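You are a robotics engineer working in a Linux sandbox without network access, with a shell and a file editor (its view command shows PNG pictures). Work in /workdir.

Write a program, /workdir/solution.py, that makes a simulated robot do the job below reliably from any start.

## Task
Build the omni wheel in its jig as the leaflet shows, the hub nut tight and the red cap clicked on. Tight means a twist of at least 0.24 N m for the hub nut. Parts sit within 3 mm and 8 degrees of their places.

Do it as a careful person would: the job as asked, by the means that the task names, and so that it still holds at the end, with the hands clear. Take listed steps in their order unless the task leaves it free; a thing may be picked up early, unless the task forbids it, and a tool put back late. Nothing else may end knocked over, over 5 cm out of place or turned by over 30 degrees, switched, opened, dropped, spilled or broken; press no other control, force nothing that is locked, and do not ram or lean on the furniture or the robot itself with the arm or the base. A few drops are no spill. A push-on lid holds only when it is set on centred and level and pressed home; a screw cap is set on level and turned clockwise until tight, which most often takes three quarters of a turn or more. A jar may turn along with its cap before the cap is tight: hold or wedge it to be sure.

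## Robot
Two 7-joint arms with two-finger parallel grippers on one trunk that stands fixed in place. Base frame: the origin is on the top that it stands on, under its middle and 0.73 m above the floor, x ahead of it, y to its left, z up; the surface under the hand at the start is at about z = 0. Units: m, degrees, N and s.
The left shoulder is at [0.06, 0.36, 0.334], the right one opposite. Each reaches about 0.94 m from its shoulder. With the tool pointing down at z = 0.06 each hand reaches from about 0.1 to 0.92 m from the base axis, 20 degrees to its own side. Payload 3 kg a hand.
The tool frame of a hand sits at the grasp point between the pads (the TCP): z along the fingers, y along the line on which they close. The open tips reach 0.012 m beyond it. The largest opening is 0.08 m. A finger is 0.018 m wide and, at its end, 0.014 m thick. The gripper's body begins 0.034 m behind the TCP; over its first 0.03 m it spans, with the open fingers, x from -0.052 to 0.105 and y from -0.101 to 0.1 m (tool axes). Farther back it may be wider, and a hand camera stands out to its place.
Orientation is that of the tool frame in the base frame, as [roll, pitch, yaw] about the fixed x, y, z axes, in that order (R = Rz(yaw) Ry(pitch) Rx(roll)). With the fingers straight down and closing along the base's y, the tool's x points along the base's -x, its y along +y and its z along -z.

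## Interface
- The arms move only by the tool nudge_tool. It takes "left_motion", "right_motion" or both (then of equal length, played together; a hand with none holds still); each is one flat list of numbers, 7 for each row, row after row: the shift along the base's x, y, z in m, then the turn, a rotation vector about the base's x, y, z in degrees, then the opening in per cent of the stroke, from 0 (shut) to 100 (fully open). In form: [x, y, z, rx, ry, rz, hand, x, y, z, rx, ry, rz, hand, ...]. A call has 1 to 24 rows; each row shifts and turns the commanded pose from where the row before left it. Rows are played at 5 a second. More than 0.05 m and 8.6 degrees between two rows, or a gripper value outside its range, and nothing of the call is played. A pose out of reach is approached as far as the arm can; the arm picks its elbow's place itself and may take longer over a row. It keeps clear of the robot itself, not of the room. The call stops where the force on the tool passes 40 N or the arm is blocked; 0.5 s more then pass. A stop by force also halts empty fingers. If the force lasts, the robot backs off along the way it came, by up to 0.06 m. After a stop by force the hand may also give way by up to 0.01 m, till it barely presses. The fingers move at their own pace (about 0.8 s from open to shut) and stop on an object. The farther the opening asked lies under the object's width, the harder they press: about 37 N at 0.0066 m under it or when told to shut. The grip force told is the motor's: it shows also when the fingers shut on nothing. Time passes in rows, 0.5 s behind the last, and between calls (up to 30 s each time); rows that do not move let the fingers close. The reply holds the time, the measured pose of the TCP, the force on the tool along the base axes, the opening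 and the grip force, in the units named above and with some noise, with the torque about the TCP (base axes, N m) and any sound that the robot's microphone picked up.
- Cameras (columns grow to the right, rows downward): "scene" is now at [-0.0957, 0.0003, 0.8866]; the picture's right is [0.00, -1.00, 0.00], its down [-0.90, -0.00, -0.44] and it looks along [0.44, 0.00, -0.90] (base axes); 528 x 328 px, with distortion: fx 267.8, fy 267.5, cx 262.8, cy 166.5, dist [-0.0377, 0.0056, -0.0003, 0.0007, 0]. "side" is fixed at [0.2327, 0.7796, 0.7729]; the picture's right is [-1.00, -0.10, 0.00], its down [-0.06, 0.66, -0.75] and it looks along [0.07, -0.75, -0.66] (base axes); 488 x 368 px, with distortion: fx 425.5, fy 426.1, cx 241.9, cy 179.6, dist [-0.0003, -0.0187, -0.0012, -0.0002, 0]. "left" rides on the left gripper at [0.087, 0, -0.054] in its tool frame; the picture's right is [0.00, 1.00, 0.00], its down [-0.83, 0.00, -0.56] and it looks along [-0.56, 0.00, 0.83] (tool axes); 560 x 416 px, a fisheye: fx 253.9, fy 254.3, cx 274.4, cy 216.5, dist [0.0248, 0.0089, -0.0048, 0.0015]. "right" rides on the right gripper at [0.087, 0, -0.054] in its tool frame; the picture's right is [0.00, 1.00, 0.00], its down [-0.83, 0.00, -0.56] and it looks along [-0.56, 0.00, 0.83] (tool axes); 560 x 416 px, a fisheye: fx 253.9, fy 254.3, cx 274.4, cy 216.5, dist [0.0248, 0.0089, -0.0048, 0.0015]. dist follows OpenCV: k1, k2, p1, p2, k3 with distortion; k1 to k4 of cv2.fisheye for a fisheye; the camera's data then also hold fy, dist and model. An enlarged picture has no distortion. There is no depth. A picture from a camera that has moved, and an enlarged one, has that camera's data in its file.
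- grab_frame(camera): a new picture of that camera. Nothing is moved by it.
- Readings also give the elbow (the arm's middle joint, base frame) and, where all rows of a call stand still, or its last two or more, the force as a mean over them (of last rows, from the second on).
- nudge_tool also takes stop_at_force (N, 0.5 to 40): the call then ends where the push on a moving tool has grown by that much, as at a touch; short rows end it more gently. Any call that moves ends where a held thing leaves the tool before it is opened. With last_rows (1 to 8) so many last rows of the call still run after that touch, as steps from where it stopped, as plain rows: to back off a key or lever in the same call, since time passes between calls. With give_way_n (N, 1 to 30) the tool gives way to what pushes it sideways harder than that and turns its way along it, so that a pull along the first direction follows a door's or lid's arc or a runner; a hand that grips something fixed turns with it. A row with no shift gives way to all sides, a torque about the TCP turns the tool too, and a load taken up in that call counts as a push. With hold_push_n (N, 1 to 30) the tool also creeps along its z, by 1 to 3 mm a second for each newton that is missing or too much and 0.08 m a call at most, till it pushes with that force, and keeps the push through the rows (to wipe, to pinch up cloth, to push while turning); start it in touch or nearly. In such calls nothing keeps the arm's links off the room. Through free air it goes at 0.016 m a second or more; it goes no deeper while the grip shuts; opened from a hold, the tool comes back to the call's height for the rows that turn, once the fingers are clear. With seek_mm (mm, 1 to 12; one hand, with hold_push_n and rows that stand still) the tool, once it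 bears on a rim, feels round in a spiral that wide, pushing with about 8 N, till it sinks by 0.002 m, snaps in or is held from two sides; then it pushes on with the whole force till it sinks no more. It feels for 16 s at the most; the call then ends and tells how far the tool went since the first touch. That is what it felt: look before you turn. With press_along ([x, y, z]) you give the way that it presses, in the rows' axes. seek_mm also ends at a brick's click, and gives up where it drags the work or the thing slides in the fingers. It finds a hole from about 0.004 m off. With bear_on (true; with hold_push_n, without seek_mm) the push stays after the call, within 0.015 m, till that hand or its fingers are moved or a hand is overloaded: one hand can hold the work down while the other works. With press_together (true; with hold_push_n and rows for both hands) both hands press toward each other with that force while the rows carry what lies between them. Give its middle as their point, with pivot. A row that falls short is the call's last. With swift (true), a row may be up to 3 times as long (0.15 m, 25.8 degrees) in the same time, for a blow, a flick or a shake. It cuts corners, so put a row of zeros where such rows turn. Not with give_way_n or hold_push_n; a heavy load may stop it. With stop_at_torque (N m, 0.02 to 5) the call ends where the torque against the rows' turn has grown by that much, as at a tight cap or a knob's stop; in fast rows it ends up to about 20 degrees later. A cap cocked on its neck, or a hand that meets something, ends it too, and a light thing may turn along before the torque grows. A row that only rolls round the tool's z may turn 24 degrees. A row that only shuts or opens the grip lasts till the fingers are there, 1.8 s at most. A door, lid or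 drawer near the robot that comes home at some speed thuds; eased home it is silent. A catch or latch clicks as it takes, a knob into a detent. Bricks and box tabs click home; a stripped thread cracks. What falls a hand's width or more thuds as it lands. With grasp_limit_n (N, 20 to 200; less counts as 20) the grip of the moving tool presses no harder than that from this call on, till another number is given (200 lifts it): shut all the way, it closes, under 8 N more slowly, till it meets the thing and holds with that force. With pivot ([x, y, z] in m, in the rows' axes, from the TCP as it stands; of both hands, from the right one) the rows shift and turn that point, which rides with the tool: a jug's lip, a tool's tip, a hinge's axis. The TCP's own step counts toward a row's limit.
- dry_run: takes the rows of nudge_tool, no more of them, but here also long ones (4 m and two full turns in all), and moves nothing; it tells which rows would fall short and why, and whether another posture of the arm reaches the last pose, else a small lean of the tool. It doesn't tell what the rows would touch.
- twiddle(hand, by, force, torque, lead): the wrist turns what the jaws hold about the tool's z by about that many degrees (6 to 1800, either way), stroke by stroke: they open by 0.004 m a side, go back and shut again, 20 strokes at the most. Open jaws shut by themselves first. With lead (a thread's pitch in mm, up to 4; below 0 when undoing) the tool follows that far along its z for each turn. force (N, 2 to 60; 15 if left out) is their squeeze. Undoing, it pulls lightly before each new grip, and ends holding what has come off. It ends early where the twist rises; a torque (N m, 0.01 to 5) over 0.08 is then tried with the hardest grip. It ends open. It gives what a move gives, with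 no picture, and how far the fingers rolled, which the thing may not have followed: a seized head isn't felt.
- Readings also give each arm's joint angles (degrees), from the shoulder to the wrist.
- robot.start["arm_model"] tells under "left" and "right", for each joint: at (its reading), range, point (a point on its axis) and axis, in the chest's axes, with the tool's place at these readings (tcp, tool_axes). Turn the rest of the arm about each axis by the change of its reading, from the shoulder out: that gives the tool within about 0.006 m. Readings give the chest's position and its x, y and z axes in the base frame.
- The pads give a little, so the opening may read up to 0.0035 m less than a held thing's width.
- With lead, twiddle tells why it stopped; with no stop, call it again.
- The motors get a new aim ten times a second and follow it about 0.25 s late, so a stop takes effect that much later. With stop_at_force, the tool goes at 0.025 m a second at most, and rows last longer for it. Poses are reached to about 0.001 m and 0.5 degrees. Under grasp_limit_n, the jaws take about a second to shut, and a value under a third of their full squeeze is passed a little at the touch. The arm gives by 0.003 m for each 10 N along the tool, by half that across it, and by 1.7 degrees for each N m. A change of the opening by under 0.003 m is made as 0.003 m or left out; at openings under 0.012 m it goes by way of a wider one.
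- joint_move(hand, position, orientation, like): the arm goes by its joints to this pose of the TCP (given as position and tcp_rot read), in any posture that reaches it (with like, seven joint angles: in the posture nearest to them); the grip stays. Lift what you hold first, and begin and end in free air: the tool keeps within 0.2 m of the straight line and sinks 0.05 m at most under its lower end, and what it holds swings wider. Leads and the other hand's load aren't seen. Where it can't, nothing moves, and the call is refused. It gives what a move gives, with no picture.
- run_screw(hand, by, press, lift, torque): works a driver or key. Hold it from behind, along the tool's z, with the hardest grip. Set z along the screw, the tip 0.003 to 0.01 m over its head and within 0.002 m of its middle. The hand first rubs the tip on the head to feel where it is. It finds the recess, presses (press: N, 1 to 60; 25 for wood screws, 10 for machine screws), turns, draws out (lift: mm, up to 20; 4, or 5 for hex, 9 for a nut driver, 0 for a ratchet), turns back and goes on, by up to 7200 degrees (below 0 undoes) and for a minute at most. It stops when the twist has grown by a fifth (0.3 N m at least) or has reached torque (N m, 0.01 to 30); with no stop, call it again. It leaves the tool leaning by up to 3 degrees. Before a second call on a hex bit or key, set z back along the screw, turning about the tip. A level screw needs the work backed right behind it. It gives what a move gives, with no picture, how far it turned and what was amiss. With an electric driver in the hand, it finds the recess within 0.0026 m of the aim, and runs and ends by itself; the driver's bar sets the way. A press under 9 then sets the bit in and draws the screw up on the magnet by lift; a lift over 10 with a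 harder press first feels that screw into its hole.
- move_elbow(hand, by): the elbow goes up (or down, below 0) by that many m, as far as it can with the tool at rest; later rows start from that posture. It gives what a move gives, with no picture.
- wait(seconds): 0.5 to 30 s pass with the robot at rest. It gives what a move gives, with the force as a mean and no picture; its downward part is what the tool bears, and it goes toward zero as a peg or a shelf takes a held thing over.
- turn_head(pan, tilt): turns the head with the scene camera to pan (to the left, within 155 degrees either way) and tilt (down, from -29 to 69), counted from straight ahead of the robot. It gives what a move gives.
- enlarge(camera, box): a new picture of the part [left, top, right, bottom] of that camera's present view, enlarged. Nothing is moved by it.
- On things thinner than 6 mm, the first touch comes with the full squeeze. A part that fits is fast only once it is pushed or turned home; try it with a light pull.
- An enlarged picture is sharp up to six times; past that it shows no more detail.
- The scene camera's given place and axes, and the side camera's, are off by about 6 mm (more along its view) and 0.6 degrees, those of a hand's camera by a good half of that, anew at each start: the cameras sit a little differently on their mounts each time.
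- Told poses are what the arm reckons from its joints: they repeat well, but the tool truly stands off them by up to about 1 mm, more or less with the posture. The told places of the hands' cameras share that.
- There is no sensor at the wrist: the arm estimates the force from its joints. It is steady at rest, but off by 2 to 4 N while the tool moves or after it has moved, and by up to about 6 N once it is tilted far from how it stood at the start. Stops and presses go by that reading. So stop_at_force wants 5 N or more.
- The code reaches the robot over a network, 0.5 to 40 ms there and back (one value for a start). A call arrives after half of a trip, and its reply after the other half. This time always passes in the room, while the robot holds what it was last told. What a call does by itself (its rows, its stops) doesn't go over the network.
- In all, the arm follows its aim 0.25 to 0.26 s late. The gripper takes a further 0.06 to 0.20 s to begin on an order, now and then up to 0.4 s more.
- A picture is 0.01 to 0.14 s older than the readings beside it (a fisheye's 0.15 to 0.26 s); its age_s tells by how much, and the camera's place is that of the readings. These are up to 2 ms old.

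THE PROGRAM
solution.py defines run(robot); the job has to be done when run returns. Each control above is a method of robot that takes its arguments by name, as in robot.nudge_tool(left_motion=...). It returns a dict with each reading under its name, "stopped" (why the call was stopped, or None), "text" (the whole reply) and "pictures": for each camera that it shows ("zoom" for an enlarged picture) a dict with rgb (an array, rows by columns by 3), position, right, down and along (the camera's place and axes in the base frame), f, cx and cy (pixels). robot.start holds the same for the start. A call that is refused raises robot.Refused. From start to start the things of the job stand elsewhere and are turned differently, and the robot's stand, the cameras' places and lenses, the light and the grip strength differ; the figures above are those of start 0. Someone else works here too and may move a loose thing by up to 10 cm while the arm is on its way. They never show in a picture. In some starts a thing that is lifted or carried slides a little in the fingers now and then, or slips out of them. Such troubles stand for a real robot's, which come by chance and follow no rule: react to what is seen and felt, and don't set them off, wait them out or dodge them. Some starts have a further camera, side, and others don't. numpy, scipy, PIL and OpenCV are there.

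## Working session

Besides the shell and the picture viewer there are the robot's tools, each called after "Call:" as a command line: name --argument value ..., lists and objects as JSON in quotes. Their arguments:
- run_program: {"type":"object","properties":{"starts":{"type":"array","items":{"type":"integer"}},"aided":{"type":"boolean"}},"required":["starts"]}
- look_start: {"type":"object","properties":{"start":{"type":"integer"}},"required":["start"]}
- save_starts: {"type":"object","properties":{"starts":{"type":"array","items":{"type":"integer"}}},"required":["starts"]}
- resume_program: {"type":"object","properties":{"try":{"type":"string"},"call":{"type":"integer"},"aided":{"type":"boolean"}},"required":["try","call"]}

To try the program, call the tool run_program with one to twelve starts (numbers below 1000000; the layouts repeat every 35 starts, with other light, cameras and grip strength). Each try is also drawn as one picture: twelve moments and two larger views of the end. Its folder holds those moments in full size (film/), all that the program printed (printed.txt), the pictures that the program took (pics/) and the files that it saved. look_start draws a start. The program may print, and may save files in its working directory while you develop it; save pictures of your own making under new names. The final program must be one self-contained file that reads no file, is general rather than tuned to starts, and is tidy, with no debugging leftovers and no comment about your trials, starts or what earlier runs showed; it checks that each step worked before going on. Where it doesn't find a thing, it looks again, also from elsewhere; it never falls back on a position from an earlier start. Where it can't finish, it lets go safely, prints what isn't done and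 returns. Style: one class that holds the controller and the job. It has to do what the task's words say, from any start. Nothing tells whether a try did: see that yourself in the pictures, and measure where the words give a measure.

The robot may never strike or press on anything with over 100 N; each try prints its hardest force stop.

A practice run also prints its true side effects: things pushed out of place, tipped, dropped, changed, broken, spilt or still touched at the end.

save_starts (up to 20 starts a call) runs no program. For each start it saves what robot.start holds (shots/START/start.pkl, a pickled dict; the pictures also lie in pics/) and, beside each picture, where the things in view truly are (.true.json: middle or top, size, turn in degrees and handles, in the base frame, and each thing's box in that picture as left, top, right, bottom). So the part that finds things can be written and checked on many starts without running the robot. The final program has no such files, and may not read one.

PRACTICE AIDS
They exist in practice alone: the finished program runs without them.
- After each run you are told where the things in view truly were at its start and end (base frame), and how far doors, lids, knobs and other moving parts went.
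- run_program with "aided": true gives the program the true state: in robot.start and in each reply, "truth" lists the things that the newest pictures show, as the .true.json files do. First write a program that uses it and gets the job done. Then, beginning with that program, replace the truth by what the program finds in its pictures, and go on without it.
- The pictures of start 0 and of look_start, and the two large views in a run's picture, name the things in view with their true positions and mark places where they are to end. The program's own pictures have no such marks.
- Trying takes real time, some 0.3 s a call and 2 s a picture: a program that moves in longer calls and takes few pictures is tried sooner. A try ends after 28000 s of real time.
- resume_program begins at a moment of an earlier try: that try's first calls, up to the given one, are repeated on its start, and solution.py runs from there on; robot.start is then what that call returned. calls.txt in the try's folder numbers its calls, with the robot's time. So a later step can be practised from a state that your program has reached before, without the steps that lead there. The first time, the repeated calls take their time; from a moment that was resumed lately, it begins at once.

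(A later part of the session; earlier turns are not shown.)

```bash
cd /workdir && sed -n 500,725p src/f_job.py
```

```text
        for part in parts:
            if part.pose is None:
                self.search_again(part if part.slot is None else self.things["rack"])
        ways = self.ways_for(step, parts)
        if least_cost(ways) > 7.5 and self.rack_may_move and all(part.slot is not None for part in parts):
            self.shift_rack(step, parts)
            ways = self.ways_for(step, parts)
        for way in sorted(ways, key=lambda way: way.cost):
            if way.is_final or self.way_to_free_place(way.hand, way.part, way.grip):
                return way
        if parts[0].slot is not None or parts[0].belief > parts[0].least and not parts[0].astray:
            raise RuntimeError(f"no hand reaches the {parts[0].name}")
        parts[0].misses, parts[0].pose = parts[0].misses + [parts[0].pose] * 2, None
        return None

    def best_shift(self, step, rollers):
        """The small shift of the rack, if any, after which its rollers are easiest to reach."""
        rack = self.things["rack"]
        start, rim = rack.pose, carry(rack.pose, rack.shape.points * (1, 1, 0.2))
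        others = [thing for thing in self.known() if thing is not rack and thing.slot is None]
        options = []
        for shift in RACK_SHIFT * spin(2, np.arange(0, 360, 30))[..., 0]:
            swept = np.vstack([rim + share * shift for share in (0.4, 0.7, 1)])
            if room_at(swept, others).min() > 4 * MM and from_trunk(swept).min() > from_trunk(rim).min(initial=0.01):
                self.put(rack, pose(*shift) @ start)
                cost = sum(least_cost(self.ways_for(step, [roller])) for roller in rollers)
                options.append(Record(shift=pose(*shift), cost=cost))
        self.put(rack, start)
        return cheapest(options).shift if options else None

    def shift_rack(self, step, rollers):
        """Takes the rack by its inner rails and draws it a little aside, once at the most."""
        rack = self.things["rack"]
        for _ in range(4):
            ways = [self.way_to_part(hand, rack, grip) for hand in HANDS for grip in rack.movers]
            shift, way = self.best_shift(step, rollers), cheapest(ways)
            self.log("shift rack", shift, way and way.cost)  #DBG
            if shift is None or way is None:
                return
            if self.grasp(way) is not None:
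                held = inverse(self.tool(way.hand)) @ rack.pose
                self.glide(way.hand, shift @ self.arms[way.hand].aim, 4 * MM, stop_at_force=15)
                self.put(rack, self.tool(way.hand) @ held)
                self.rack_may_move, self.barred = False, []
                self.set_fingers(way.hand, way.grip.opening)
                self.rise(way.hand, HOVER)
                return

    def measure_at_rest(self, hand, thing, prior, across, turn):
        """Measures a thing that may be so many millimetres and degrees off its place on the table.
        One that has fallen may be farther off, and may lie aslant on something."""
        span, sigma = (across, 0, 0, turn), (max(across, 4), 0.5, 0.1, max(turn, 4))
        if thing.astray:
            span, sigma = (max(across, 10), 5, 12, turn + 4), (max(across, 10), 3, 10, turn + 4)
        return self.measure(hand, thing, prior, table_spread(prior, *span), table_spread(prior, *sigma))

    def tell_rest(self, hand, part, seen):
        """The likeliest of a sighting of a round part and the other ways in which that may lie there."""
        x, y, _ = carry(part.pose, part.shape.middle)
        z, others = max(carry(part.pose, part.shape.points)[:, 2].min(), 0), self.blockers(hand, part.name)
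        sightings = [seen]
        for rest in part.rests:
            shape, turn = joined([(part.shape, rest)], 360), 0 if is_level(rest) else 15
            for yaw in range(0, 360, 2 * turn or 360):
                sightings.append(fit(seen.picture, shape, pose(x, y, z, yaw), spread(12, 12, 0, 0, 0, turn),
                                     spread(12, 12, 0.5, 0, 0, turn), others))
                sightings[-1].pose = sightings[-1].pose @ rest
        self.log("      rests", *["%.0f/%.2f/up%.1f" % (s.evidence, s.score, s.pose[2, 2]) for s in sightings[:1] + sorted(sightings[1:], key=lambda s: -s.evidence)[:5]])  #DBG
        self.sketch(seen.picture, part.shape, max(sightings, key=lambda seen: seen.evidence).pose, others, "rest")  #DBG
        return max(sightings, key=lambda sighting: sighting.evidence)

    def spot(self, hand, part):
        """Measures a part from above, after the rack if it lies there; tells whether it is there."""
        doubt = 12, 8
        for thing in ([] if part.slot is None else [self.things["rack"]]) + [part]:
            seen = self.measure_at_rest(hand, thing, thing.pose, *doubt)
            if (thing.astray or thing.misses) and not thing.shape.period:
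                seen = self.tell_rest(hand, thing, seen)
            if seen.score < 0.45:
                thing.misses.append(thing.pose)
                if len(thing.misses) > 1:
                    thing.slot = None
                if thing.slot is None:
                    self.search_again(thing)
                else:
                    thing.astray = True
                return False
            self.put(thing, seen.pose)
            thing.belief, doubt = 1.0, (2, 2)
        return True

    def grasp(self, way):
        """Shuts the fingers on a thing; returns its pose, or None if they are not on it."""
        hand, part, grip = way.hand, way.part, way.grip
        self.log("pick", part.name, hand, way.tool, way.joints, way.cost)  #DBG
        if not self.travel(way):
            return None
        self.set_fingers(hand, grip.opening)
        if not self.spot(hand, part):
            return None
        place = nearest_likeness(part.shape, part.pose, way.tool @ inverse(grip.pose))
        tool = place @ grip.pose
        if not self.reach(hand, tool, HOVER, grip.opening, self.touching(part, place)):
            return None
        self.glide(hand, raised(tool, HOVER))
        if not (self.can_glide(hand, tool) and self.glide(hand, tool, stop_at_force=9)):
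            self.barred.append((hand, tool))
            self.glide(hand, raised(tool, HOVER))
            return None
        seen = self.measure_at_rest(hand, part, place, 4, 4)
        if seen.score > 0.4:
            centred = seen.pose @ grip.pose
            centred[2, 3] = centred[2, 3] if part.astray else tool[2, 3]
            if not is_within(centred, self.tool(hand), spread(1, 0.7, 3, 4, 4, 1.5)):
                self.glide(hand, centred, stop_at_force=9)
            self.set_fingers(hand, 0)
            self.log("   gap", self.gap(hand) / MM, self.state[hand + "_gripper_force"])  #DBG
            if -4.5 * MM < self.gap(hand) - grip.width < 2.5 * MM:
                return place
            self.set_fingers(hand, grip.opening)
        self.glide(hand, raised(tool, HOVER))
        return None

    def pick(self, way):
        """Takes a part from the table; tells whether it is in the hand."""
        hand, part, place = way.hand, way.part, self.grasp(way)
        if place is not None:
            self.arms[hand].load = Record(part=part, grip=way.grip, pose=inverse(way.grip.pose), gap=self.gap(hand),
                                          origin=place, slot=part.slot)
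            part.pose, part.slot, part.astray, part.misses = None, None, False, []
            self.rise(hand, 10 * MM, 3 * MM)
            self.rise(hand, HOVER - 10 * MM)
            self.test_drop(hand, part)  #DBG
        return self.check_load(hand)

    def test_drop(self, hand, part):  #DBG
        key = part.name.split()[0] if part.name in ROLLERS else part.name  #DBG
        if self.drops.get(key, 0) > 0 and self.check_load(hand):  #DBG
            self.drops[key] -= 1; arm = self.arms[hand]  #DBG
            rng = np.random.default_rng(int(self.tool(hand)[0, 3] * 1e5)); side = rng.uniform(-1, 1, 2) * self.drops.get("sway", 0) * MM  #DBG
            if key == "hub": self.glide(hand, raised(arm.aim, -0.03) @ pose(pitch=self.drops.get("tilt", 0) * rng.choice([-1, 1])))  #DBG
            rows = [[*side, 0, 0, 0, 0, 100 * arm.load.grip.opening / STROKE]] * 3 + [[*-side, 0, 0, 0, 0, 100 * arm.load.grip.opening / STROKE]] * 3  #DBG
            self.act("nudge_tool", **{hand + "_motion": np.ravel(rows).tolist()}); self.rise(hand, 0.04 * (key == "hub")); self.set_fingers(hand, 0); self.act("wait", seconds=1)  #DBG
            self.log("TEST DROP", part.name)  #DBG

    def test_flip(self):  #DBG
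        rng = np.random.default_rng(int(self.robot.start["left_position"][0] * 1e5))  #DBG
        self.do_step(self.to_do[0])  #DBG
        for step in self.to_do[-2:]:  #DBG
            part = self.things[step.title]; rests = part.rests; self.to_do = [step] + self.to_do[-2:]  #DBG
            if self.drops["flip"] == "chain" or self.drops["flip"] == "mix" and part.name == "cap" and rng.uniform() < .6:  #DBG
                for k in range(int(rng.integers(self.drops.get("least", 1), len(rests)))):  #DBG
                    for _ in range(5):  #DBG
                        way = cheapest([self.way_to_part(h, part, part.righters[k]) for h in HANDS])  #DBG
                        if way and self.pick(way): break  #DBG
                    else: self.log("TEST cannot tip"); break  #DBG
                    free = self.free_places  #DBG
                    self.free_places = lambda p, n: ((a, b) for a, b in free(p, n) if abs(a[2, 2] - rests[k + 1][2, 2]) < .01)  #DBG
                    keep = part.righters; part.righters = keep[1:] + keep[-1:]; self.set_down(way.hand); part.righters = keep; del self.free_places; self.log("TEST tipped", part.name, k + 1, part.pose)  #DBG
                part.pose = pose(*carry(part.pose, part.shape.middle)[:2] + rng.uniform(-1, 1, 2) * self.drops.get("off", 8) * MM); part.astray = True  #DBG
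            else:  #DBG
                while not ((way := self.choose(step)) and self.pick(way)): pass  #DBG
                hand = way.hand; arm = self.arms[hand]; self.rise(hand, 0.07)  #DBG
                self.glide(hand, arm.aim @ pose(pitch=rng.uniform(35, 60))); self.rise(hand, self.drops.get("height", .1) - self.tool(hand)[2, 3])  #DBG
                self.set_fingers(hand, .07); self.act("wait", seconds=1); self.set_fingers(hand, 0); self.log("TEST DROP", part.name); self.check_load(hand)  #DBG
            for _ in range(12):  #DBG
                way = self.choose(step)  #DBG
                if way and self.pick(way):  #DBG
                    ok = self.look_at_load(way.hand); self.set_down(way.hand)  #DBG
                    if way.is_final: self.log("TEST final grip", part.name, ok); break  #DBG
        self.to_do = []  #DBG

    def check_load(self, hand):
        """Tells whether the hand still holds a part; if that fell, notes where it should have landed."""
        arm, load = self.arms[hand], self.arms[hand].load
        if load is not None and self.gap(hand) < load.gap - 6 * MM:
            self.log("LOST", arm.load.part.name, self.tool(hand)); cv2.imwrite("lost_%d_%s.jpg" % (self.state["time"], arm.load.part.name.replace(" ", "_")), self.robot.grab_frame(camera=hand)["pictures"][hand]["rgb"][:, :, ::-1])  #DBG
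            part, place = load.part, self.tool(hand) @ load.pose
            is_back = apart(place, load.origin) < 0.015
            part.pose, part.slot = (load.origin, load.slot) if is_back else (self.landing(part, place), None)
            part.astray, arm.load = True, None
        return arm.load is not None

    def landing(self, part, place):
        """Where a part comes to rest, on the table or on another thing, if it sinks from a place."""
        lowest = pose(*place[:2, 3], 0, yaw_of(place)) @ part.rests[0]
        for height in np.arange(0.12, 0, -2 * MM):
            if len(self.touching(part, raised(lowest, height))) > 1:
                return raised(lowest, height)
        return lowest

    def free_places(self, part, near):
        """Where a part may be laid, the best first, as poses and slots: the rack's empty slots for a
        roller, and places among the things on the table where it would lie clear of all."""
        for slot in SLOTS * (part.name in ROLLERS):
            if not any(thing.slot is slot for thing in self.things.values()):
                yield self.things["rack"].pose @ slot, slot
        x, y = np.meshgrid(np.arange(0.16, 0.62, 0.02), np.arange(-0.5, 0.51, 0.02))
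        spots = np.stack([x.ravel(), y.ravel(), 0 * x.ravel()], 1)
        room = room_at(spots, [thing for thing in self.known() if thing is not part])
        elbow_room = np.minimum(from_trunk(spots), room_at(spots, [self.things["leaflet"]]))
        radii = [np.hypot(*carry(rest, part.shape.points)[:, :2].T).max() for rest in part.rests]
        merit = np.minimum(room, elbow_room - 0.05).clip(max=radii[0] + 0.05)
        order = np.argsort(0.08 * np.linalg.norm(spots - near, axis=1) - merit)
        for k, (rest, radius) in itertools.product(np.r_[order[::2], order[1::2]], zip(part.rests, radii)):
            if min(room[k], elbow_room[k]) - 0.008 > radius < cv2.pointPolygonTest(self.table, spots[k, :2], True):
                for yaw in (0, 45) if is_upright(rest) else self.random.uniform(0, 360, 2):
                    yield pose(*spots[k, :2], 0, yaw) @ rest, None

    def way_to_free_place(self, hand, part, held_by):
        """A way to lay a part where it can be taken with a proper grip, or else stood up; None if there is none."""
        ways, origin = [], self.tool(hand) if part.pose is None else part.pose
        onward = np.array([least_cost([self.way_to_seat(other, part, grip, self.to_do[0]) for grip in part.grips])
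                           for other in HANDS])
        for place, slot in self.free_places(part, origin[:3, 3]):
            near = self.touching(part, place)
            if way := self.best_way(hand, part, place, held_by, HOVER, near):
                turns = np.argmin([abs(rest[2, 2] - place[2, 2]) for rest in part.rests])
                grip, tolls = (part.righters[turns - 1], 0) if turns else (part.grips[0], onward - onward.min())
                again = [least_cost([self.best_way(other, part, place, grip, HOVER, near)]) for other in HANDS]
                way.cost = max(way.cost - 1.5, np.add(again, tolls).min()) + 8 * turns
                way.place, way.slot = place, slot
                ways.append(way)
                if way.cost < 2.5 or len(ways) > 40:
                    break
        if ways and part.pose is None: self.log("set down", part.name, cheapest(ways).place, cheapest(ways).joints, cheapest(ways).cost)  #DBG
```

```bash
cd /workdir && cat src/e_parts.py
```

```text
# ------------------------------------------------------------------ the parts and how to hold them

HANDS = ("left", "right")
STROKE = 80 * MM
HOVER = 60 * MM
RACK_SHIFT = 40 * MM
TABLE_LOW, TABLE_HIGH = np.array([-0.06, -0.62]), np.array([0.85, 0.7])
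TABLE_GRID = list(itertools.product((0.2, 0.45, 0.7), (0, -0.25, 0.25, -0.5, 0.5)))
LEANS = (0, -20, 20, 32, 45, 56, 64)
TIGHT, TIGHT_ENOUGH = 0.45, 0.33  # N m: the twist to give the nut, and the least to make do with
NO_BELIEF = 0.3
ROLLERS = [f"roller {k + 1}" for k in range(8)]
SLOTS = [pose(x * MM, y * MM, 19.8 * MM) for y in (-38, 38) for x in (-78, -26, 26, 78)]


def make_grip(tips, width, opening, turn=0, lean=0, out=0):
    """A way to hold a part, with the fingertips at a height on it: the tool's pose in the
    part's frame, and the fingers' gap on the part and round it."""
    height = tips + 12 * np.cos(lean * DEG) + 9 * abs(np.sin(lean * DEG))
    return Record(pose=pose(yaw=turn) @ pose(out * MM, 0, height * MM) @ DOWN @ pose(pitch=lean),
                  width=width * MM, opening=opening * MM, cost=abs(lean) / 20)


def make_thing(name, shape, colour=None, least=0.55, **more):
    """Something on the table. Belief is the score of the sighting that its pose comes from; under
    least it is only a guess. Misses are places where it was looked for in vain. Rests are the
    ways in which it may lie, the proper one first."""
    return Record(name=name, shape=shape, colour=colour, least=least, belief=NO_BELIEF, misses=[], pose=None,
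                  slot=None, rests=[pose()], fixed=False, astray=False, **more)


def make_part(name, shape, colour, grips, movers, tops, hover, entry,
              let_go=0.0, slack=1.5, leeway=2.4, least=0.58, righters=()):
    """A part of the wheel. The grips are those to fit it with; the movers only fetch it from a tight
    corner, and each righter turns it from one of its rests to the one before; the tops are points to
    press it down by. Over its seat it is checked at the height hover, may first touch at entry, and is
    freed at let_go or at most the slack over that; once in, it may seem off by the leeway. Moves
    counts how often it was laid elsewhere."""
    return make_thing(name, shape, colour, least, grips=grips, movers=[*movers, *righters], righters=righters,
                      tops=np.array(tops) * MM, hover=hover * MM, entry=entry * MM, let_go=let_go * MM,
                      slack=slack * MM, leeway=spread(leeway, leeway, leeway, 5, 5, 5), moves=0)


def make_plate(colour, kind, height):
    """A carrier or a cover whose seat is at this height on the hub. The palm has to stay over the stud."""
    thick, tips, width, opening, least = (10.5, 11.5, 32, 52, 0.72) if kind == "cover" else (15.5, 3, 58, 74, 0.66)
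    return make_part(f"{colour} {kind}", plate_shape(45 * (colour == "yellow"), kind == "cover"), colour,
                     [make_grip(tips, width, opening)],
                     [make_grip(2, 41, 60, turn=45, lean=lean, out=48.8) for lean in LEANS],
                     list(itertools.product((-32, 32), (-32, 32), [thick])),
                     hover=137 - height, entry=80 - height, let_go=max(0.0, 49.5 - tips - height), least=least)


def add_tipped_rests(part, angles, width, length):
    """Adds the rests of a round part that has tipped over by these angles, and movers to fetch it from them."""
    for angle in angles:
        turned = pose(pitch=angle)
        rest = pose(-carry(turned, part.shape.middle)[0], 0, -carry(turned, part.shape.points)[:, 2].min()) @ turned
        part.rests.append(rest)
        for turn, lean in itertools.product({90: (0, 90, 180, 270), 180: [0]}.get(angle, (0, 180)), LEANS[:-2]):
            across = length if turn % 180 else width
            grip = make_grip(3, across, across + 18, turn, lean)
            grip.pose, grip.cost = inverse(rest) @ grip.pose, grip.cost + angle / 20
            part.movers.append(grip)


def make_things():
    """All the things by name, in the order in which they are best told apart."""
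    things = [make_thing("leaflet", leaflet_shape(), least=0.45), make_thing("jig", jig_shape()),
              make_thing("rack", rack_shape(), movers=[make_grip(8, 36, 48, out=x) for x in (-52, 0, 52)]),
              make_plate("blue", "cover", 25.5), make_plate("yellow", "cover", 61.5),
              make_plate("blue", "carrier", 10), make_plate("yellow", "carrier", 46),
              make_part("cap", cap_shape(), "red", [make_grip(3, 26, 46)],
                        [make_grip(2, 26, 44, lean=lean) for lean in LEANS[:-2]], [(0, 0, 14)], hover=40, entry=8,
                        righters=[make_grip(8.5, 26, 44, lean=60, out=5), make_grip(3, 26, 44, lean=150, out=9)]),
              make_part("hub", hub_shape(), "metal", [make_grip(54, 16, 44, lean=lean) for lean in (0, -20, 20, 35)],
                        [make_grip(50, 16, 40, lean=-35)]
                        + [make_grip(35, 16, 40, lean=lean, out=4 * np.sign(lean)) for lean in (-130, -98, 98, 125)],
                        [(0, 0, 92.4)], hover=35, entry=8, slack=4.0, leeway=4.0,
                        righters=[make_grip(46, 16, 40, lean=75, out=5)]),
              make_part("nut", nut_shape(), "metal", [make_grip(2, 35, 56)],
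                        [make_grip(2, 35, 52, lean=lean) for lean in LEANS[:-1]]
                        + [make_grip(15, 16, 44, lean=64, out=5)], [(0, 0, 21)], hover=50, entry=10,
                        righters=[make_grip(8.5, 35, 52, lean=60, out=5), make_grip(2, 35, 52, lean=120),
                                  make_grip(16, 35, 52, lean=180)])]
    for name, slot in zip(ROLLERS, SLOTS):
        things.append(make_part(name, roller_shape(), "black",
                                [make_grip(3.5, 38.6, 48, lean=lean) for lean in LEANS],
                                [make_grip(-6, 24, 36, turn=90, lean=lean) for lean in LEANS],
                                [(0, 0, 12)], hover=80, entry=12, slack=3.0))
        things[-1].slot, things[-1].rests = slot, [pose(z=12 * MM)]
    things = {thing.name: thing for thing in things}
    things["hub"].rests.append(pose(x=-0.04, z=19.2 * MM, pitch=98.1))
    add_tipped_rests(things["cap"], (90, 180), 26, 14)
    add_tipped_rests(things["nut"], (90, 143, 180), 35, 21)
    return things


def make_steps():
    """The leaflet's steps in order: the parts that may serve, the thing that takes them, and their seat on it."""
    steps = [("hub", ["hub"], "jig", pose(z=8 * MM))]
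    for colour, turn, height in (("blue", 0, 10), ("yellow", 45, 46)):
        carrier, cover = colour + " carrier", colour + " cover"
        steps.append((carrier, [carrier], "hub", pose(z=height * MM, yaw=turn)))
        steps += [(f"roller {k + 1} of the {carrier}", ROLLERS, carrier, pose(yaw=90 * k) @ pose(42 * MM, 0, 12.5 * MM))
                  for k in range(4)]
        steps.append((cover, [cover], carrier, pose(z=15.5 * MM)))
    steps += [("nut", ["nut"], "hub", pose(z=82 * MM)), ("cap", ["cap"], "nut", pose(z=13 * MM))]
    return [Record(title=title, parts=parts, base=base, seat=seat) for title, parts, base, seat in steps]


def likenesses(shape, place):
    """The poses in which a shape fills the same room; of a round one on its side, those with a level y."""
    if not (shape.period or is_level(place)):
        return [place @ pose(yaw=np.degrees(np.arctan2(place[2, 1], place[2, 0])) + yaw) for yaw in (0, 180)]
    return [place @ pose(yaw=yaw) for yaw in range(0, 360, shape.period or 15)]


def nearest_likeness(shape, place, other):
    if not shape.period:
        return place @ pose(yaw=yaw_of(inverse(place) @ other))
    return min(likenesses(shape, place), key=lambda T: np.linalg.norm(twist_between(T, other)[3:]))


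def room_at(points, things):
    """How far points are from the nearest of some things."""
    return np.min([thing.shape.distance(carry(inverse(thing.pose), points)) for thing in things], 0)


def cheapest(ways):
    return min(filter(None, ways), key=lambda way: way.cost, default=None)


def least_cost(ways):
    return cheapest(ways).cost if any(ways) else 30


def is_within(A, B, limits):
    return (np.abs(twist_between(A, B)) <= limits).all()
```

```bash
cd /workdir && for s in 281; do echo "== $s"; grep -vE 'hits|via|dump' runs/039_start$s/log.txt | cut -c1-200 | sed -n 20,200p; done
```

```text
== 281
 139.3    see jig (330.2 99.8 0.2 | 0.0 0.0 -0.2) off [0.1 -0.4 0.2 0 0 -0.5] score 0.74 cover 0.84
 144.2      stopped: stopped in row 7 (left hand): touch
 144.2    peck 0 height -0.49 err [0.2 -0] [-0.2 0.5 2]
 147.6    see hub (330.6 100.0 7.1 | 0.2 0.1 -0.0) off [0.4 0.3 -1.1 0.1 0 0.2] score 0.74 cover 0.93
 147.6 pick nut left (98.4 -190.5 16.4 | 180.0 20.0 60.1) [53.6 28.5 29 136.2 -1.2 3.3 -41] 6.82
 159.5    see nut (93.8 -196.0 0.1 | -0.0 0.0 0.1) off [-4.6 -5.5 0.1 -0 0 0] score 0.83 cover 1.00
 164.4    see nut (93.9 -196.1 0.5 | 0.0 -0.0 -119.9) off [0 0.1 0.3 0 0 0] score 0.76 cover 1.00
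 165.7    gap 35.00 20.50
 170.7      off aim (93.8 -196.0 146.5 | -180.0 -37.8 60.1) (94.4 -195.9 146.3 | 179.8 6.4 60.3) 0.6162]
left joints allow a turn about the tool's z of: [50.0, -80.0]
chest position: [-0.0001, -0.0, 0.334]
chest axes: [[1.0, 0.0, 0.0], [0.0, 1.0, 0.0], [0.0, 0.0, 1.0]]
head pan, tilt: [0.1, 64.0]
 172.5      SOUND heard: thud thud
 175.4 TEST DROP nut
 175.4 LOST nut (94.2 -195.8 130.4 | 179.8 6.3 60.0)
 175.4 pick nut left (93.8 -196.0 16.5 | -180.0 20.0 60.1) [55.2 28.7 28.1 135.3 -0.3 3.6 -41] 6.52
 184.5    see nut (81.5 -211.2 0.2 | -11.2 19.0 -121.9) off [19.3 -3.1 0.1 -10.8 19.1 -0.1] score 0.21 cover 1.00
 184.5       rests -29/0.21/up0.9 -26/0.17/up-0.8 -28/0.18/up-0.0 -28/0.18/up-0.8 -28/0.20/up-0.0 -29/0.19/up-0.0
 278.5      dry run: left hand would fall short: row 4, 5 (row 4: the arm would meet the other arm; short by 0.005 m and 0.0 degrees; no clear posture reaches the last pose from here; it does with the
 325.0      other posture left [82.7 1.2 -0.7 113.3 -22.1 64.4 91.5] [71 1.2 11.2 113.4 -22.5 64.2 91.9]
 381.4      other posture left [82.7 1.2 -0.7 113.3 -22.1 64.4 91.5] [68.5 1.2 13.7 113.3 -22.3 64.5 91.7]
 439.5 pick nut right (62.6 -695.3 22.7 | 180.0 30.0 -62.8) [-82.1 9.9 -2.9 148.4 -13.5 50.6 -191] 9.39
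 451.9      stopped: stopped (right hand): the force on the tool passed its limit at 40 N (the readings are from after the stop); the commanded pose is now the measured one
 453.1      stopped: stopped (right hand): the force on the tool passed its limit at 40 N (the readings are from after the stop); the commanded pose is now the measured one
 455.1      stopped: stopped (right hand): the force on the tool passed its limit at 40 N (the readings are from after the stop); the commanded pose is now the measured one
 457.1      stopped: stopped (right hand): the force on the tool passed its limit at 40 N (the readings are from after the stop); the commanded pose is now the measured one
 458.9      stopped: stopped (right hand): the force on the tool passed its limit at 53 N (the readings are from after the stop); the commanded pose is now the measured one
 460.6      stopped: stopped (right hand): the force on the tool passed its limit at 40 N (the readings are from after the stop); the commanded pose is now the measured one
 462.3      stopped: stopped (right hand): the force on the tool passed its limit at 40 N (the readings are from after the stop); the commanded pose is now the measured one
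 464.1      stopped: stopped (right hand): the force on the tool passed its limit at 40 N (the readings are from after the stop); the commanded pose is now the measured one
 466.8      stopped: stopped (right hand): the force on the tool passed its limit at 40 N (the readings are from after the stop); the commanded pose is now the measured one
 466.8      NO WAY right [-80.7 3.2 -4.2 151.4 -12.4 48.3 -193.4] [-82.1 9.9 -2.9 148.4 -13.5 50.6 -191]
 466.8 pick nut right (57.2 -684.8 15.0 | 180.0 0.0 -152.8) [-80 1.8 -9.9 168.7 1.9 9.5 -119] 10.84
 472.6      stopped: stopped (right hand): the force on the tool passed its limit at 40 N (the readings are from after the stop); the commanded pose is now the measured one
 474.7      stopped: stopped (right hand): the force on the tool passed its limit at 40 N (the readings are from after the stop); the commanded pose is now the measured one
 477.7      off aim (57.2 -684.8 75.0 | 180.0 0.0 -152.8) (60.3 -690.2 86.4 | -176.1 -1.3 -151.1)  [240.0, -90.0]
chest position: [-0.0001, 0.0002, 0.334]
chest axes: [[1.0, 0.0, 0.0001], [0.0, 1.0, -0.0006], [-0.0001, 0.0006, 1.0]]
head pan, tilt: [0.1, 64.0]
stops so far: 11, the hardest at 53 N
 478.7    see nut (56.7 -672.2 19.7 | -1.7 88.4 -61.6) off [-2.1 5.3 -1.1 -2.9 -1.6 -0] score 0.18 cover 1.00
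 478.7       rests -30/0.18/up0.0 -25/0.19/up-0.8 -26/0.10/up-0.8 -30/0.16/up-1.0 -33/0.13/up-0.8 -33/0.17/up0.0
 481.8      stopped: stopped (right hand): the force on the tool passed its limit at 40 N (the readings are from after the stop); the commanded pose is now the measured one
 553.0 pick nut right (57.1 -685.2 15.0 | 180.0 0.0 -152.9) [-79.5 1.9 -10.4 168.7 2.1 9.5 -119] 11.16
 566.4      stopped: stopped (right hand): the force on the tool passed its limit at 40 N (the readings are from after the stop); the commanded pose is now the measured one
 568.3      stopped: stopped (right hand): the force on the tool passed its limit at 40 N (the readings are from after the stop); the commanded pose is now the measured one
 570.2      stopped: stopped (right hand): the force on the tool passed its limit at 40 N (the readings are from after the stop); the commanded pose is now the measured one
 572.8      off aim (57.1 -685.2 75.0 | 180.0 -0.0 -152.9) (61.7 -690.5 86.7 | -176.3 -1.6 -150.6) s z of: [240.0, -90.0]
chest position: [-0.0001, 0.0002, 0.334]
chest axes: [[1.0, 0.0, 0.0], [0.0, 1.0, -0.0006], [0.0, 0.0006, 1.0]]
head pan, tilt: [0.1, 64.0]
stops so far: 15, the hardest at 53 N
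 573.8    see nut (56.5 -672.5 18.9 | -1.4 88.6 -60.7) off [-1.3 5.3 -1 -3.6 -1.4 0] score 0.20 cover 1.00
 573.8       rests -27/0.20/up0.0 -26/0.10/up-0.8 -27/0.18/up-1.0 -29/0.16/up-0.8 -32/0.18/up0.0 -34/0.11/up-0.8
 791.2      other posture left [82.7 1.2 -0.7 113.3 -22.1 64.4 91.5] [69 1.1 13.2 113.4 -22.4 64.3 91.9]
 830.3 pick cap right (446.7 -279.9 22.3 | -180.0 -60.0 -164.9) [12.8 36.1 -0 111.2 -2 92.7 -1.3] 4.01
 849.5    see cap (444.5 -288.3 0.1 | 0.0 -0.0 0.1) off [2.7 -7 0.1 0 -0 -0] score 0.70 cover 1.00
 854.4    see cap (445.4 -288.4 0.3 | 0.0 -0.0 15.1) off [0.8 -0.4 0.2 0 -0 0] score 0.65 cover 1.00
 856.9    gap 24.70 20.80
 859.4 FAILED matmul: Input operand 0 does not have enough dimensions (has 0, gufunc core with signature (n?,k),(k,m?)->(n?,m?) requires 1) Traceback (most recent call last):
  File "solution.py", line 1831, in trouble_with
    action()
    ~~~~~~^^
  File "solution.py", line 1821, in go_on
    if "flip" in self.drops: return self.test_flip()  #DBG
                                    ~~~~~~~~~~~~~~^^
  File "solution.py", line 1509, in test_flip
    keep = part.righters; part.righters = keep[1:] + keep[-1:]; self.set_down(way.hand); part.righters = keep; del self.free_places; self.log("TEST tipped", part.name, k + 1, part.pose)  #DBG
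                                                                ~~~~~~~~~~~~~^^^^^^^^^^
  File "solution.py", line 1582, in set_down
    while (way := self.way_to_free_place(hand, part, load.grip)) and not self.travel(way):
                  ~~~~~~~~~~~~~~~~~~~~~~^^^^^^^^^^^^^^^^^^^^^^^
  File "solution.py", line 1563, in way_to_free_place
    onward = np.array([least_cost([self.way_to_seat(other, part, grip, self.to_do[0]) for grip in part.grips])
                                   ~~~~~~~~~~~~~~~~^^^^^^^^^^^^^^^^^^^^^^^^^^^^^^^^^^
  File "solution.py", line 1132, in way_to_seat
    seat = raised(self.things[step.base].pose @ step.seat, part.let_go)
                  ~~~~~~~~~~~~~~~~~~~~~~~~~~~~^~~~~~~~~~~
ValueError: matmul: Input operand 0 does not have enough dimensions (has 0, gufunc core with signature (n?,k),(k,m?)->(n?,m?) requires 1)

 859.4 FAILED matmul: Input operand 0 does not have enough dimensions (has 0, gufunc core with signature (n?,k),(k,m?)->(n?,m?) requires 1) Traceback (most recent call last):
  File "solution.py", line 1831, in trouble_with
    action()
    ~~~~~~^^
  File "solution.py", line 1807, in withdraw
    self.set_down(hand)
    ~~~~~~~~~~~~~^^^^^^
  File "solution.py", line 1582, in set_down
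    while (way := self.way_to_free_place(hand, part, load.grip)) and not self.travel(way):
                  ~~~~~~~~~~~~~~~~~~~~~~^^^^^^^^^^^^^^^^^^^^^^^
  File "solution.py", line 1563, in way_to_free_place
    onward = np.array([least_cost([self.way_to_seat(other, part, grip, self.to_do[0]) for grip in part.grips])
                                   ~~~~~~~~~~~~~~~~^^^^^^^^^^^^^^^^^^^^^^^^^^^^^^^^^^
  File "solution.py", line 1132, in way_to_seat
    seat = raised(self.things[step.base].pose @ step.seat, part.let_go)
                  ~~~~~~~~~~~~~~~~~~~~~~~~~~~~^~~~~~~~~~~
ValueError: matmul: Input operand 0 does not have enough dimensions (has 0, gufunc core with signature (n?,k),(k,m?)->(n?,m?) requires 1)

 859.4 STEP cap
 954.7      refused left [0.1 -45.1 0 125.1 -0.1 100 0.1] [5.1 -87.8 -54.8 173.4 -69 77.5 46] it found no way there; nothing moved
 956.6      other posture left [-4.9 -85.5 -18.4 153.2 -55.9 91.3 32] [-36.1 -78.1 -10.8 156.4 -36.6 69.7 14.7]
 957.9      refused left [-36.1 -78.1 -10.8 156.4 -36.6 69.7 14.7] [5.1 -87.8 -54.8 173.4 -69 77.5 46] it found no way there; nothing moved
1051.7 FAILED the cap is nowhere to be seen Traceback (most recent call last):
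  File "solution.py", line 1831, in trouble_with
    action()
    ~~~~~~^^
  File "solution.py", line 1821, in go_on
    if "flip" in self.drops: return self.test_flip()  #DBG
                                    ~~~~~~~~~~~~~~^^
  File "solution.py", line 1498, in test_flip
    self.do_step(self.to_do[0])  #DBG
    ~~~~~~~~~~~~^^^^^^^^^^^^^^^
  File "solution.py", line 1794, in do_step
    way = self.choose(step)
  File "solution.py", line 1353, in choose
    self.search_again(part if part.slot is None else self.things["rack"])
    ~~~~~~~~~~~~~~~~~^^^^^^^^^^^^^^^^^^^^^^^^^^^^^^^^^^^^^^^^^^^^^^^^^^^^
  File "solution.py", line 1282, in search_again
    raise RuntimeError(f"the {thing.name} is nowhere to be seen")
RuntimeError: the cap is nowhere to be seen

1051.7 FAILED matmul: Input operand 0 does not have enough dimensions (has 0, gufunc core with signature (n?,k),(k,m?)->(n?,m?) requires 1) Traceback (most recent call last):
  File "solution.py", line 1831, in trouble_with
    action()
    ~~~~~~^^
  File "solution.py", line 1807, in withdraw
    self.set_down(hand)
    ~~~~~~~~~~~~~^^^^^^
  File "solution.py", line 1582, in set_down
    while (way := self.way_to_free_place(hand, part, load.grip)) and not self.travel(way):
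                  ~~~~~~~~~~~~~~~~~~~~~~^^^^^^^^^^^^^^^^^^^^^^^
  File "solution.py", line 1563, in way_to_free_place
    onward = np.array([least_cost([self.way_to_seat(other, part, grip, self.to_do[0]) for grip in part.grips])
                                   ~~~~~~~~~~~~~~~~^^^^^^^^^^^^^^^^^^^^^^^^^^^^^^^^^^
  File "solution.py", line 1132, in way_to_seat
    seat = raised(self.things[step.base].pose @ step.seat, part.let_go)
                  ~~~~~~~~~~~~~~~~~~~~~~~~~~~~^~~~~~~~~~~
ValueError: matmul: Input operand 0 does not have enough dimensions (has 0, gufunc core with signature (n?,k),(k,m?)->(n?,m?) requires 1)

1051.7 STEP cap
1236.3 FAILED the cap is nowhere to be seen Traceback (most recent call last):
  File "solution.py", line 1831, in trouble_with
    action()
    ~~~~~~^^
  File "solution.py", line 1821, in go_on
    if "flip" in self.drops: return self.test_flip()  #DBG
                                    ~~~~~~~~~~~~~~^^
  File "solution.py", line 1498, in test_flip
    self.do_step(self.to_do[0])  #DBG
    ~~~~~~~~~~~~^^^^^^^^^^^^^^^
  File "solution.py", line 1794, in do_step
    way = self.choose(step)
  File "solution.py", line 1353, in choose
    self.search_again(part if part.slot is None else self.things["rack"])
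    ~~~~~~~~~~~~~~~~~^^^^^^^^^^^^^^^^^^^^^^^^^^^^^^^^^^^^^^^^^^^^^^^^^^^^
  File "solution.py", line 1282, in search_again
    raise RuntimeError(f"the {thing.name} is nowhere to be seen")
RuntimeError: the cap is nowhere to be seen

1236.3 FAILED matmul: Input operand 0 does not have enough dimensions (has 0, gufunc core with signature (n?,k),(k,m?)->(n?,m?) requires 1) Traceback (most recent call last):
  File "solution.py", line 1831, in trouble_with
    action()
    ~~~~~~^^
  File "solution.py", line 1807, in withdraw
    self.set_down(hand)
    ~~~~~~~~~~~~~^^^^^^
  File "solution.py", line 1582, in set_down
    while (way := self.way_to_free_place(hand, part, load.grip)) and not self.travel(way):
                  ~~~~~~~~~~~~~~~~~~~~~~^^^^^^^^^^^^^^^^^^^^^^^
  File "solution.py", line 1563, in way_to_free_place
    onward = np.array([least_cost([self.way_to_seat(other, part, grip, self.to_do[0]) for grip in part.grips])
                                   ~~~~~~~~~~~~~~~~^^^^^^^^^^^^^^^^^^^^^^^^^^^^^^^^^^
  File "solution.py", line 1132, in way_to_seat
    seat = raised(self.things[step.base].pose @ step.seat, part.let_go)
                  ~~~~~~~~~~~~~~~~~~~~~~~~~~~~^~~~~~~~~~~
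ValueError: matmul: Input operand 0 does not have enough dimensions (has 0, gufunc core with signature (n?,k),(k,m?)->(n?,m?) requires 1)

1236.3 STEP cap
1428.0 FAILED the cap is nowhere to be seen Traceback (most recent call last):
  File "solution.py", line 1831, in trouble_with
```

```bash
cd /workdir && ls runs/039_start281 | head -80; ls runs/039_start281/film; tail -30 runs/039_start281/printed.txt; grep -E 'hits nut' runs/039_start281/log.txt | head -40
```

```text
calls.txt
film
film.png
log.txt
lost_175_nut.jpg
m001.pkl
m002.pkl
m003.pkl
m004.pkl
m005.pkl
m006.pkl
m007.pkl
m008.pkl
m009.pkl
m010.pkl
m011.pkl
m012.pkl
m013.pkl
m014.pkl
m015.pkl
m016.pkl
m018.pkl
m020.pkl
m022.pkl
m023.pkl
pics
plan_1000.jpg
plan_1012.jpg
plan_1017.jpg
plan_1029.jpg
plan_1041.jpg
plan_1051.jpg
plan_1058.jpg
plan_107.jpg
plan_1082.jpg
plan_1097.jpg
plan_1102.jpg
plan_1113.jpg
plan_1126.jpg
plan_1136.jpg
plan_1144.jpg
plan_1152.jpg
plan_1155.jpg
plan_1164.jpg
plan_1172.jpg
plan_1180.jpg
plan_1187.jpg
plan_1200.jpg
plan_1211.jpg
plan_1223.jpg
plan_1236.jpg
plan_1244.jpg
plan_1268.jpg
plan_1284.jpg
plan_1289.jpg
plan_1301.jpg
plan_1315.jpg
plan_1325.jpg
plan_1333.jpg
plan_1341.jpg
plan_1345.jpg
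plan_1353.jpg
plan_1362.jpg
plan_1371.jpg
plan_1377.jpg
plan_1390.jpg
plan_1402.jpg
plan_1414.jpg
plan_1428.jpg
plan_196.jpg
plan_206.jpg
plan_234.jpg
plan_244.jpg
plan_266.jpg
plan_286.jpg
plan_309.jpg
plan_330.jpg
plan_340.jpg
plan_364.jpg
plan_386.jpg
00_0s.png
01_54s.png
02_108s.png
03_196s.png
04_287s.png
05_419s.png
06_600s.png
07_677s.png
08_806s.png
09_1016s.png
10_1236s.png
11_1428s.png
Setback: matmul: Input operand 0 does not have enough dimensions (has 0, gufunc core with signature (n?,k),(k,m?)->(n?,m?) requires 1).
Setback: matmul: Input operand 0 does not have enough dimensions (has 0, gufunc core with signature (n?,k),(k,m?)->(n?,m?) requires 1).
Setback: the cap is nowhere to be seen.
Setback: matmul: Input operand 0 does not have enough dimensions (has 0, gufunc core with signature (n?,k),(k,m?)->(n?,m?) requires 1).
Setback: the cap is nowhere to be seen.
Setback: matmul: Input operand 0 does not have enough dimensions (has 0, gufunc core with signature (n?,k),(k,m?)->(n?,m?) requires 1).
Setback: the cap is nowhere to be seen.
Setback: matmul: Input operand 0 does not have enough dimensions (has 0, gufunc core with signature (n?,k),(k,m?)->(n?,m?) requires 1).
Not done: cap, nut, cap.
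   8.9       hits nut 0.74(99 -189 -0 up1.0) 0.40(325 -35 -0 up1.0) 0.40(79 -294 0 up1.0)
 196.9       hits nut 0.48(243 -135 -96 up0.0) 0.47(110 -350 37 up0.0) 0.46(239 -216 -97 up-0.0)
 206.8       hits nut 0.64(69 -246 -114 up-0.8) 0.54(70 -243 180 up-1.0) 0.53(249 -25 -72 up0.0)
 234.4       hits nut 0.53(234 -205 -70 up0.0) 0.52(235 -185 84 up-0.0) 0.49(246 -136 175 up0.0)
 244.8       hits nut 0.54(73 -286 171 up-0.0) 0.54(249 -24 -65 up0.0) 0.54(324 -28 -24 up0.0)
 266.1       hits nut 0.65(-3 423 -101 up-0.0) 0.60(-26 419 118 up0.0) 0.58(39 434 93 up0.0)
 286.8       hits nut 0.54(249 -24 -72 up0.0) 0.53(324 -28 -74 up0.0) 0.50(70 292 -154 up-0.8)
 309.6       hits nut 0.65(-8 444 94 up-0.0) 0.63(39 431 -82 up-0.0) 0.62(15 440 -71 up0.0)
 330.2       hits nut 0.52(234 -206 -71 up0.0) 0.52(235 -185 100 up-0.0) 0.48(110 -350 35 up0.0)
 340.4       hits nut 0.55(325 -31 75 up-0.0) 0.53(249 -24 -72 up0.0) 0.51(73 -287 47 up0.0)
 364.3       hits nut 0.62(39 435 3 up-0.0) 0.59(23 442 -93 up0.0) 0.57(-23 424 95 up0.0)
 386.6       hits nut 0.53(246 -199 -137 up0.0) 0.48(246 -136 105 up-0.0) 0.46(225 -169 -176 up-0.8)
 396.5       hits nut 0.53(249 -24 -69 up0.0) 0.53(324 -28 -69 up0.0) 0.51(73 -286 117 up0.0)
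 419.6       hits nut 0.57(-64 680 77 up-0.0) 0.55(-37 674 -114 up0.0) 0.50(61 445 0 up1.0)
 439.5       hits nut 0.66(52 -676 117 up-0.0) 0.65(-4 -679 -180 up-1.0) 0.61(81 -663 -63 up0.0)
 497.1       hits nut 0.54(234 -206 -68 up0.0) 0.53(236 -186 86 up-0.0) 0.47(242 -136 -95 up0.0)
 508.0       hits nut 0.57(325 -31 61 up-0.0) 0.54(249 -24 -75 up0.0) 0.51(247 -78 93 up-0.0)
 533.1       hits nut 0.56(-58 426 128 up-0.0) 0.53(-36 672 160 up0.0) 0.51(61 445 0 up1.0)
 553.0       hits nut 0.66(52 -676 111 up-0.0) 0.62(-50 -417 116 up0.0) 0.60(113 -686 -66 up-0.0)
 589.8       hits nut 0.52(246 -199 -152 up0.0) 0.49(243 -136 -97 up0.0) 0.48(110 -351 50 up0.0)
 600.1       hits nut 0.55(249 -25 -64 up0.0) 0.52(247 -77 -70 up0.0) 0.51(323 -28 -96 up0.0)
 623.5       hits nut 0.56(-66 677 101 up-0.0) 0.53(-42 671 -115 up0.0) 0.51(61 445 0 up1.0)
 643.4       hits nut 0.66(-10 -431 67 up0.0) 0.62(38 -431 77 up-0.0) 0.60(73 -666 -60 up0.0)
 667.3       hits nut 0.53(236 -185 86 up-0.0) 0.49(110 -350 163 up-0.0) 0.48(247 -136 -176 up0.0)
 677.2       hits nut 0.52(323 -28 -62 up0.0) 0.51(249 -25 -70 up0.0) 0.49(70 292 -154 up-0.8)
 699.8       hits nut 0.57(-27 424 55 up0.0) 0.53(-36 671 92 up-0.0) 0.51(-67 679 78 up-0.0)
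 718.3       hits nut 0.63(38 -431 60 up-0.0) 0.61(-71 -402 31 up0.0) 0.60(74 -666 -62 up0.0)
 741.7       hits nut 0.48(110 -349 32 up0.0) 0.48(243 -220 -119 up-0.0) 0.48(246 -136 -176 up0.0)
 752.6       hits nut 0.51(248 -25 44 up-0.0) 0.50(70 292 -154 up-0.8) 0.49(324 -28 -73 up0.0)
 776.0       hits nut 0.66(14 447 63 up-0.0) 0.54(-37 671 -117 up0.0) 0.53(-65 678 79 up-0.0)
 796.5       hits nut 0.49(110 -347 38 up0.0) 0.49(239 -216 -102 up-0.0) 0.48(234 -126 -155 up-0.8)
 806.3       hits nut 0.55(325 -31 72 up-0.0) 0.52(250 -25 -73 up0.0) 0.47(331 10 -98 up-0.0)
 830.3       hits nut 0.58(23 422 96 up0.0) 0.58(-64 679 66 up-0.0) 0.55(-34 671 95 up-0.0)
 866.8       hits nut 0.55(249 -24 -72 up0.0) 0.52(325 -31 69 up-0.0) 0.51(69 -282 -136 up-0.0)
1058.4       hits nut 0.54(249 -24 -77 up0.0) 0.52(327 -28 -88 up0.0) 0.51(68 -291 153 up-0.8)
1244.6       hits nut 0.54(324 -31 67 up-0.0) 0.52(249 -24 -75 up0.0) 0.51(247 -77 13 up-0.0)
```

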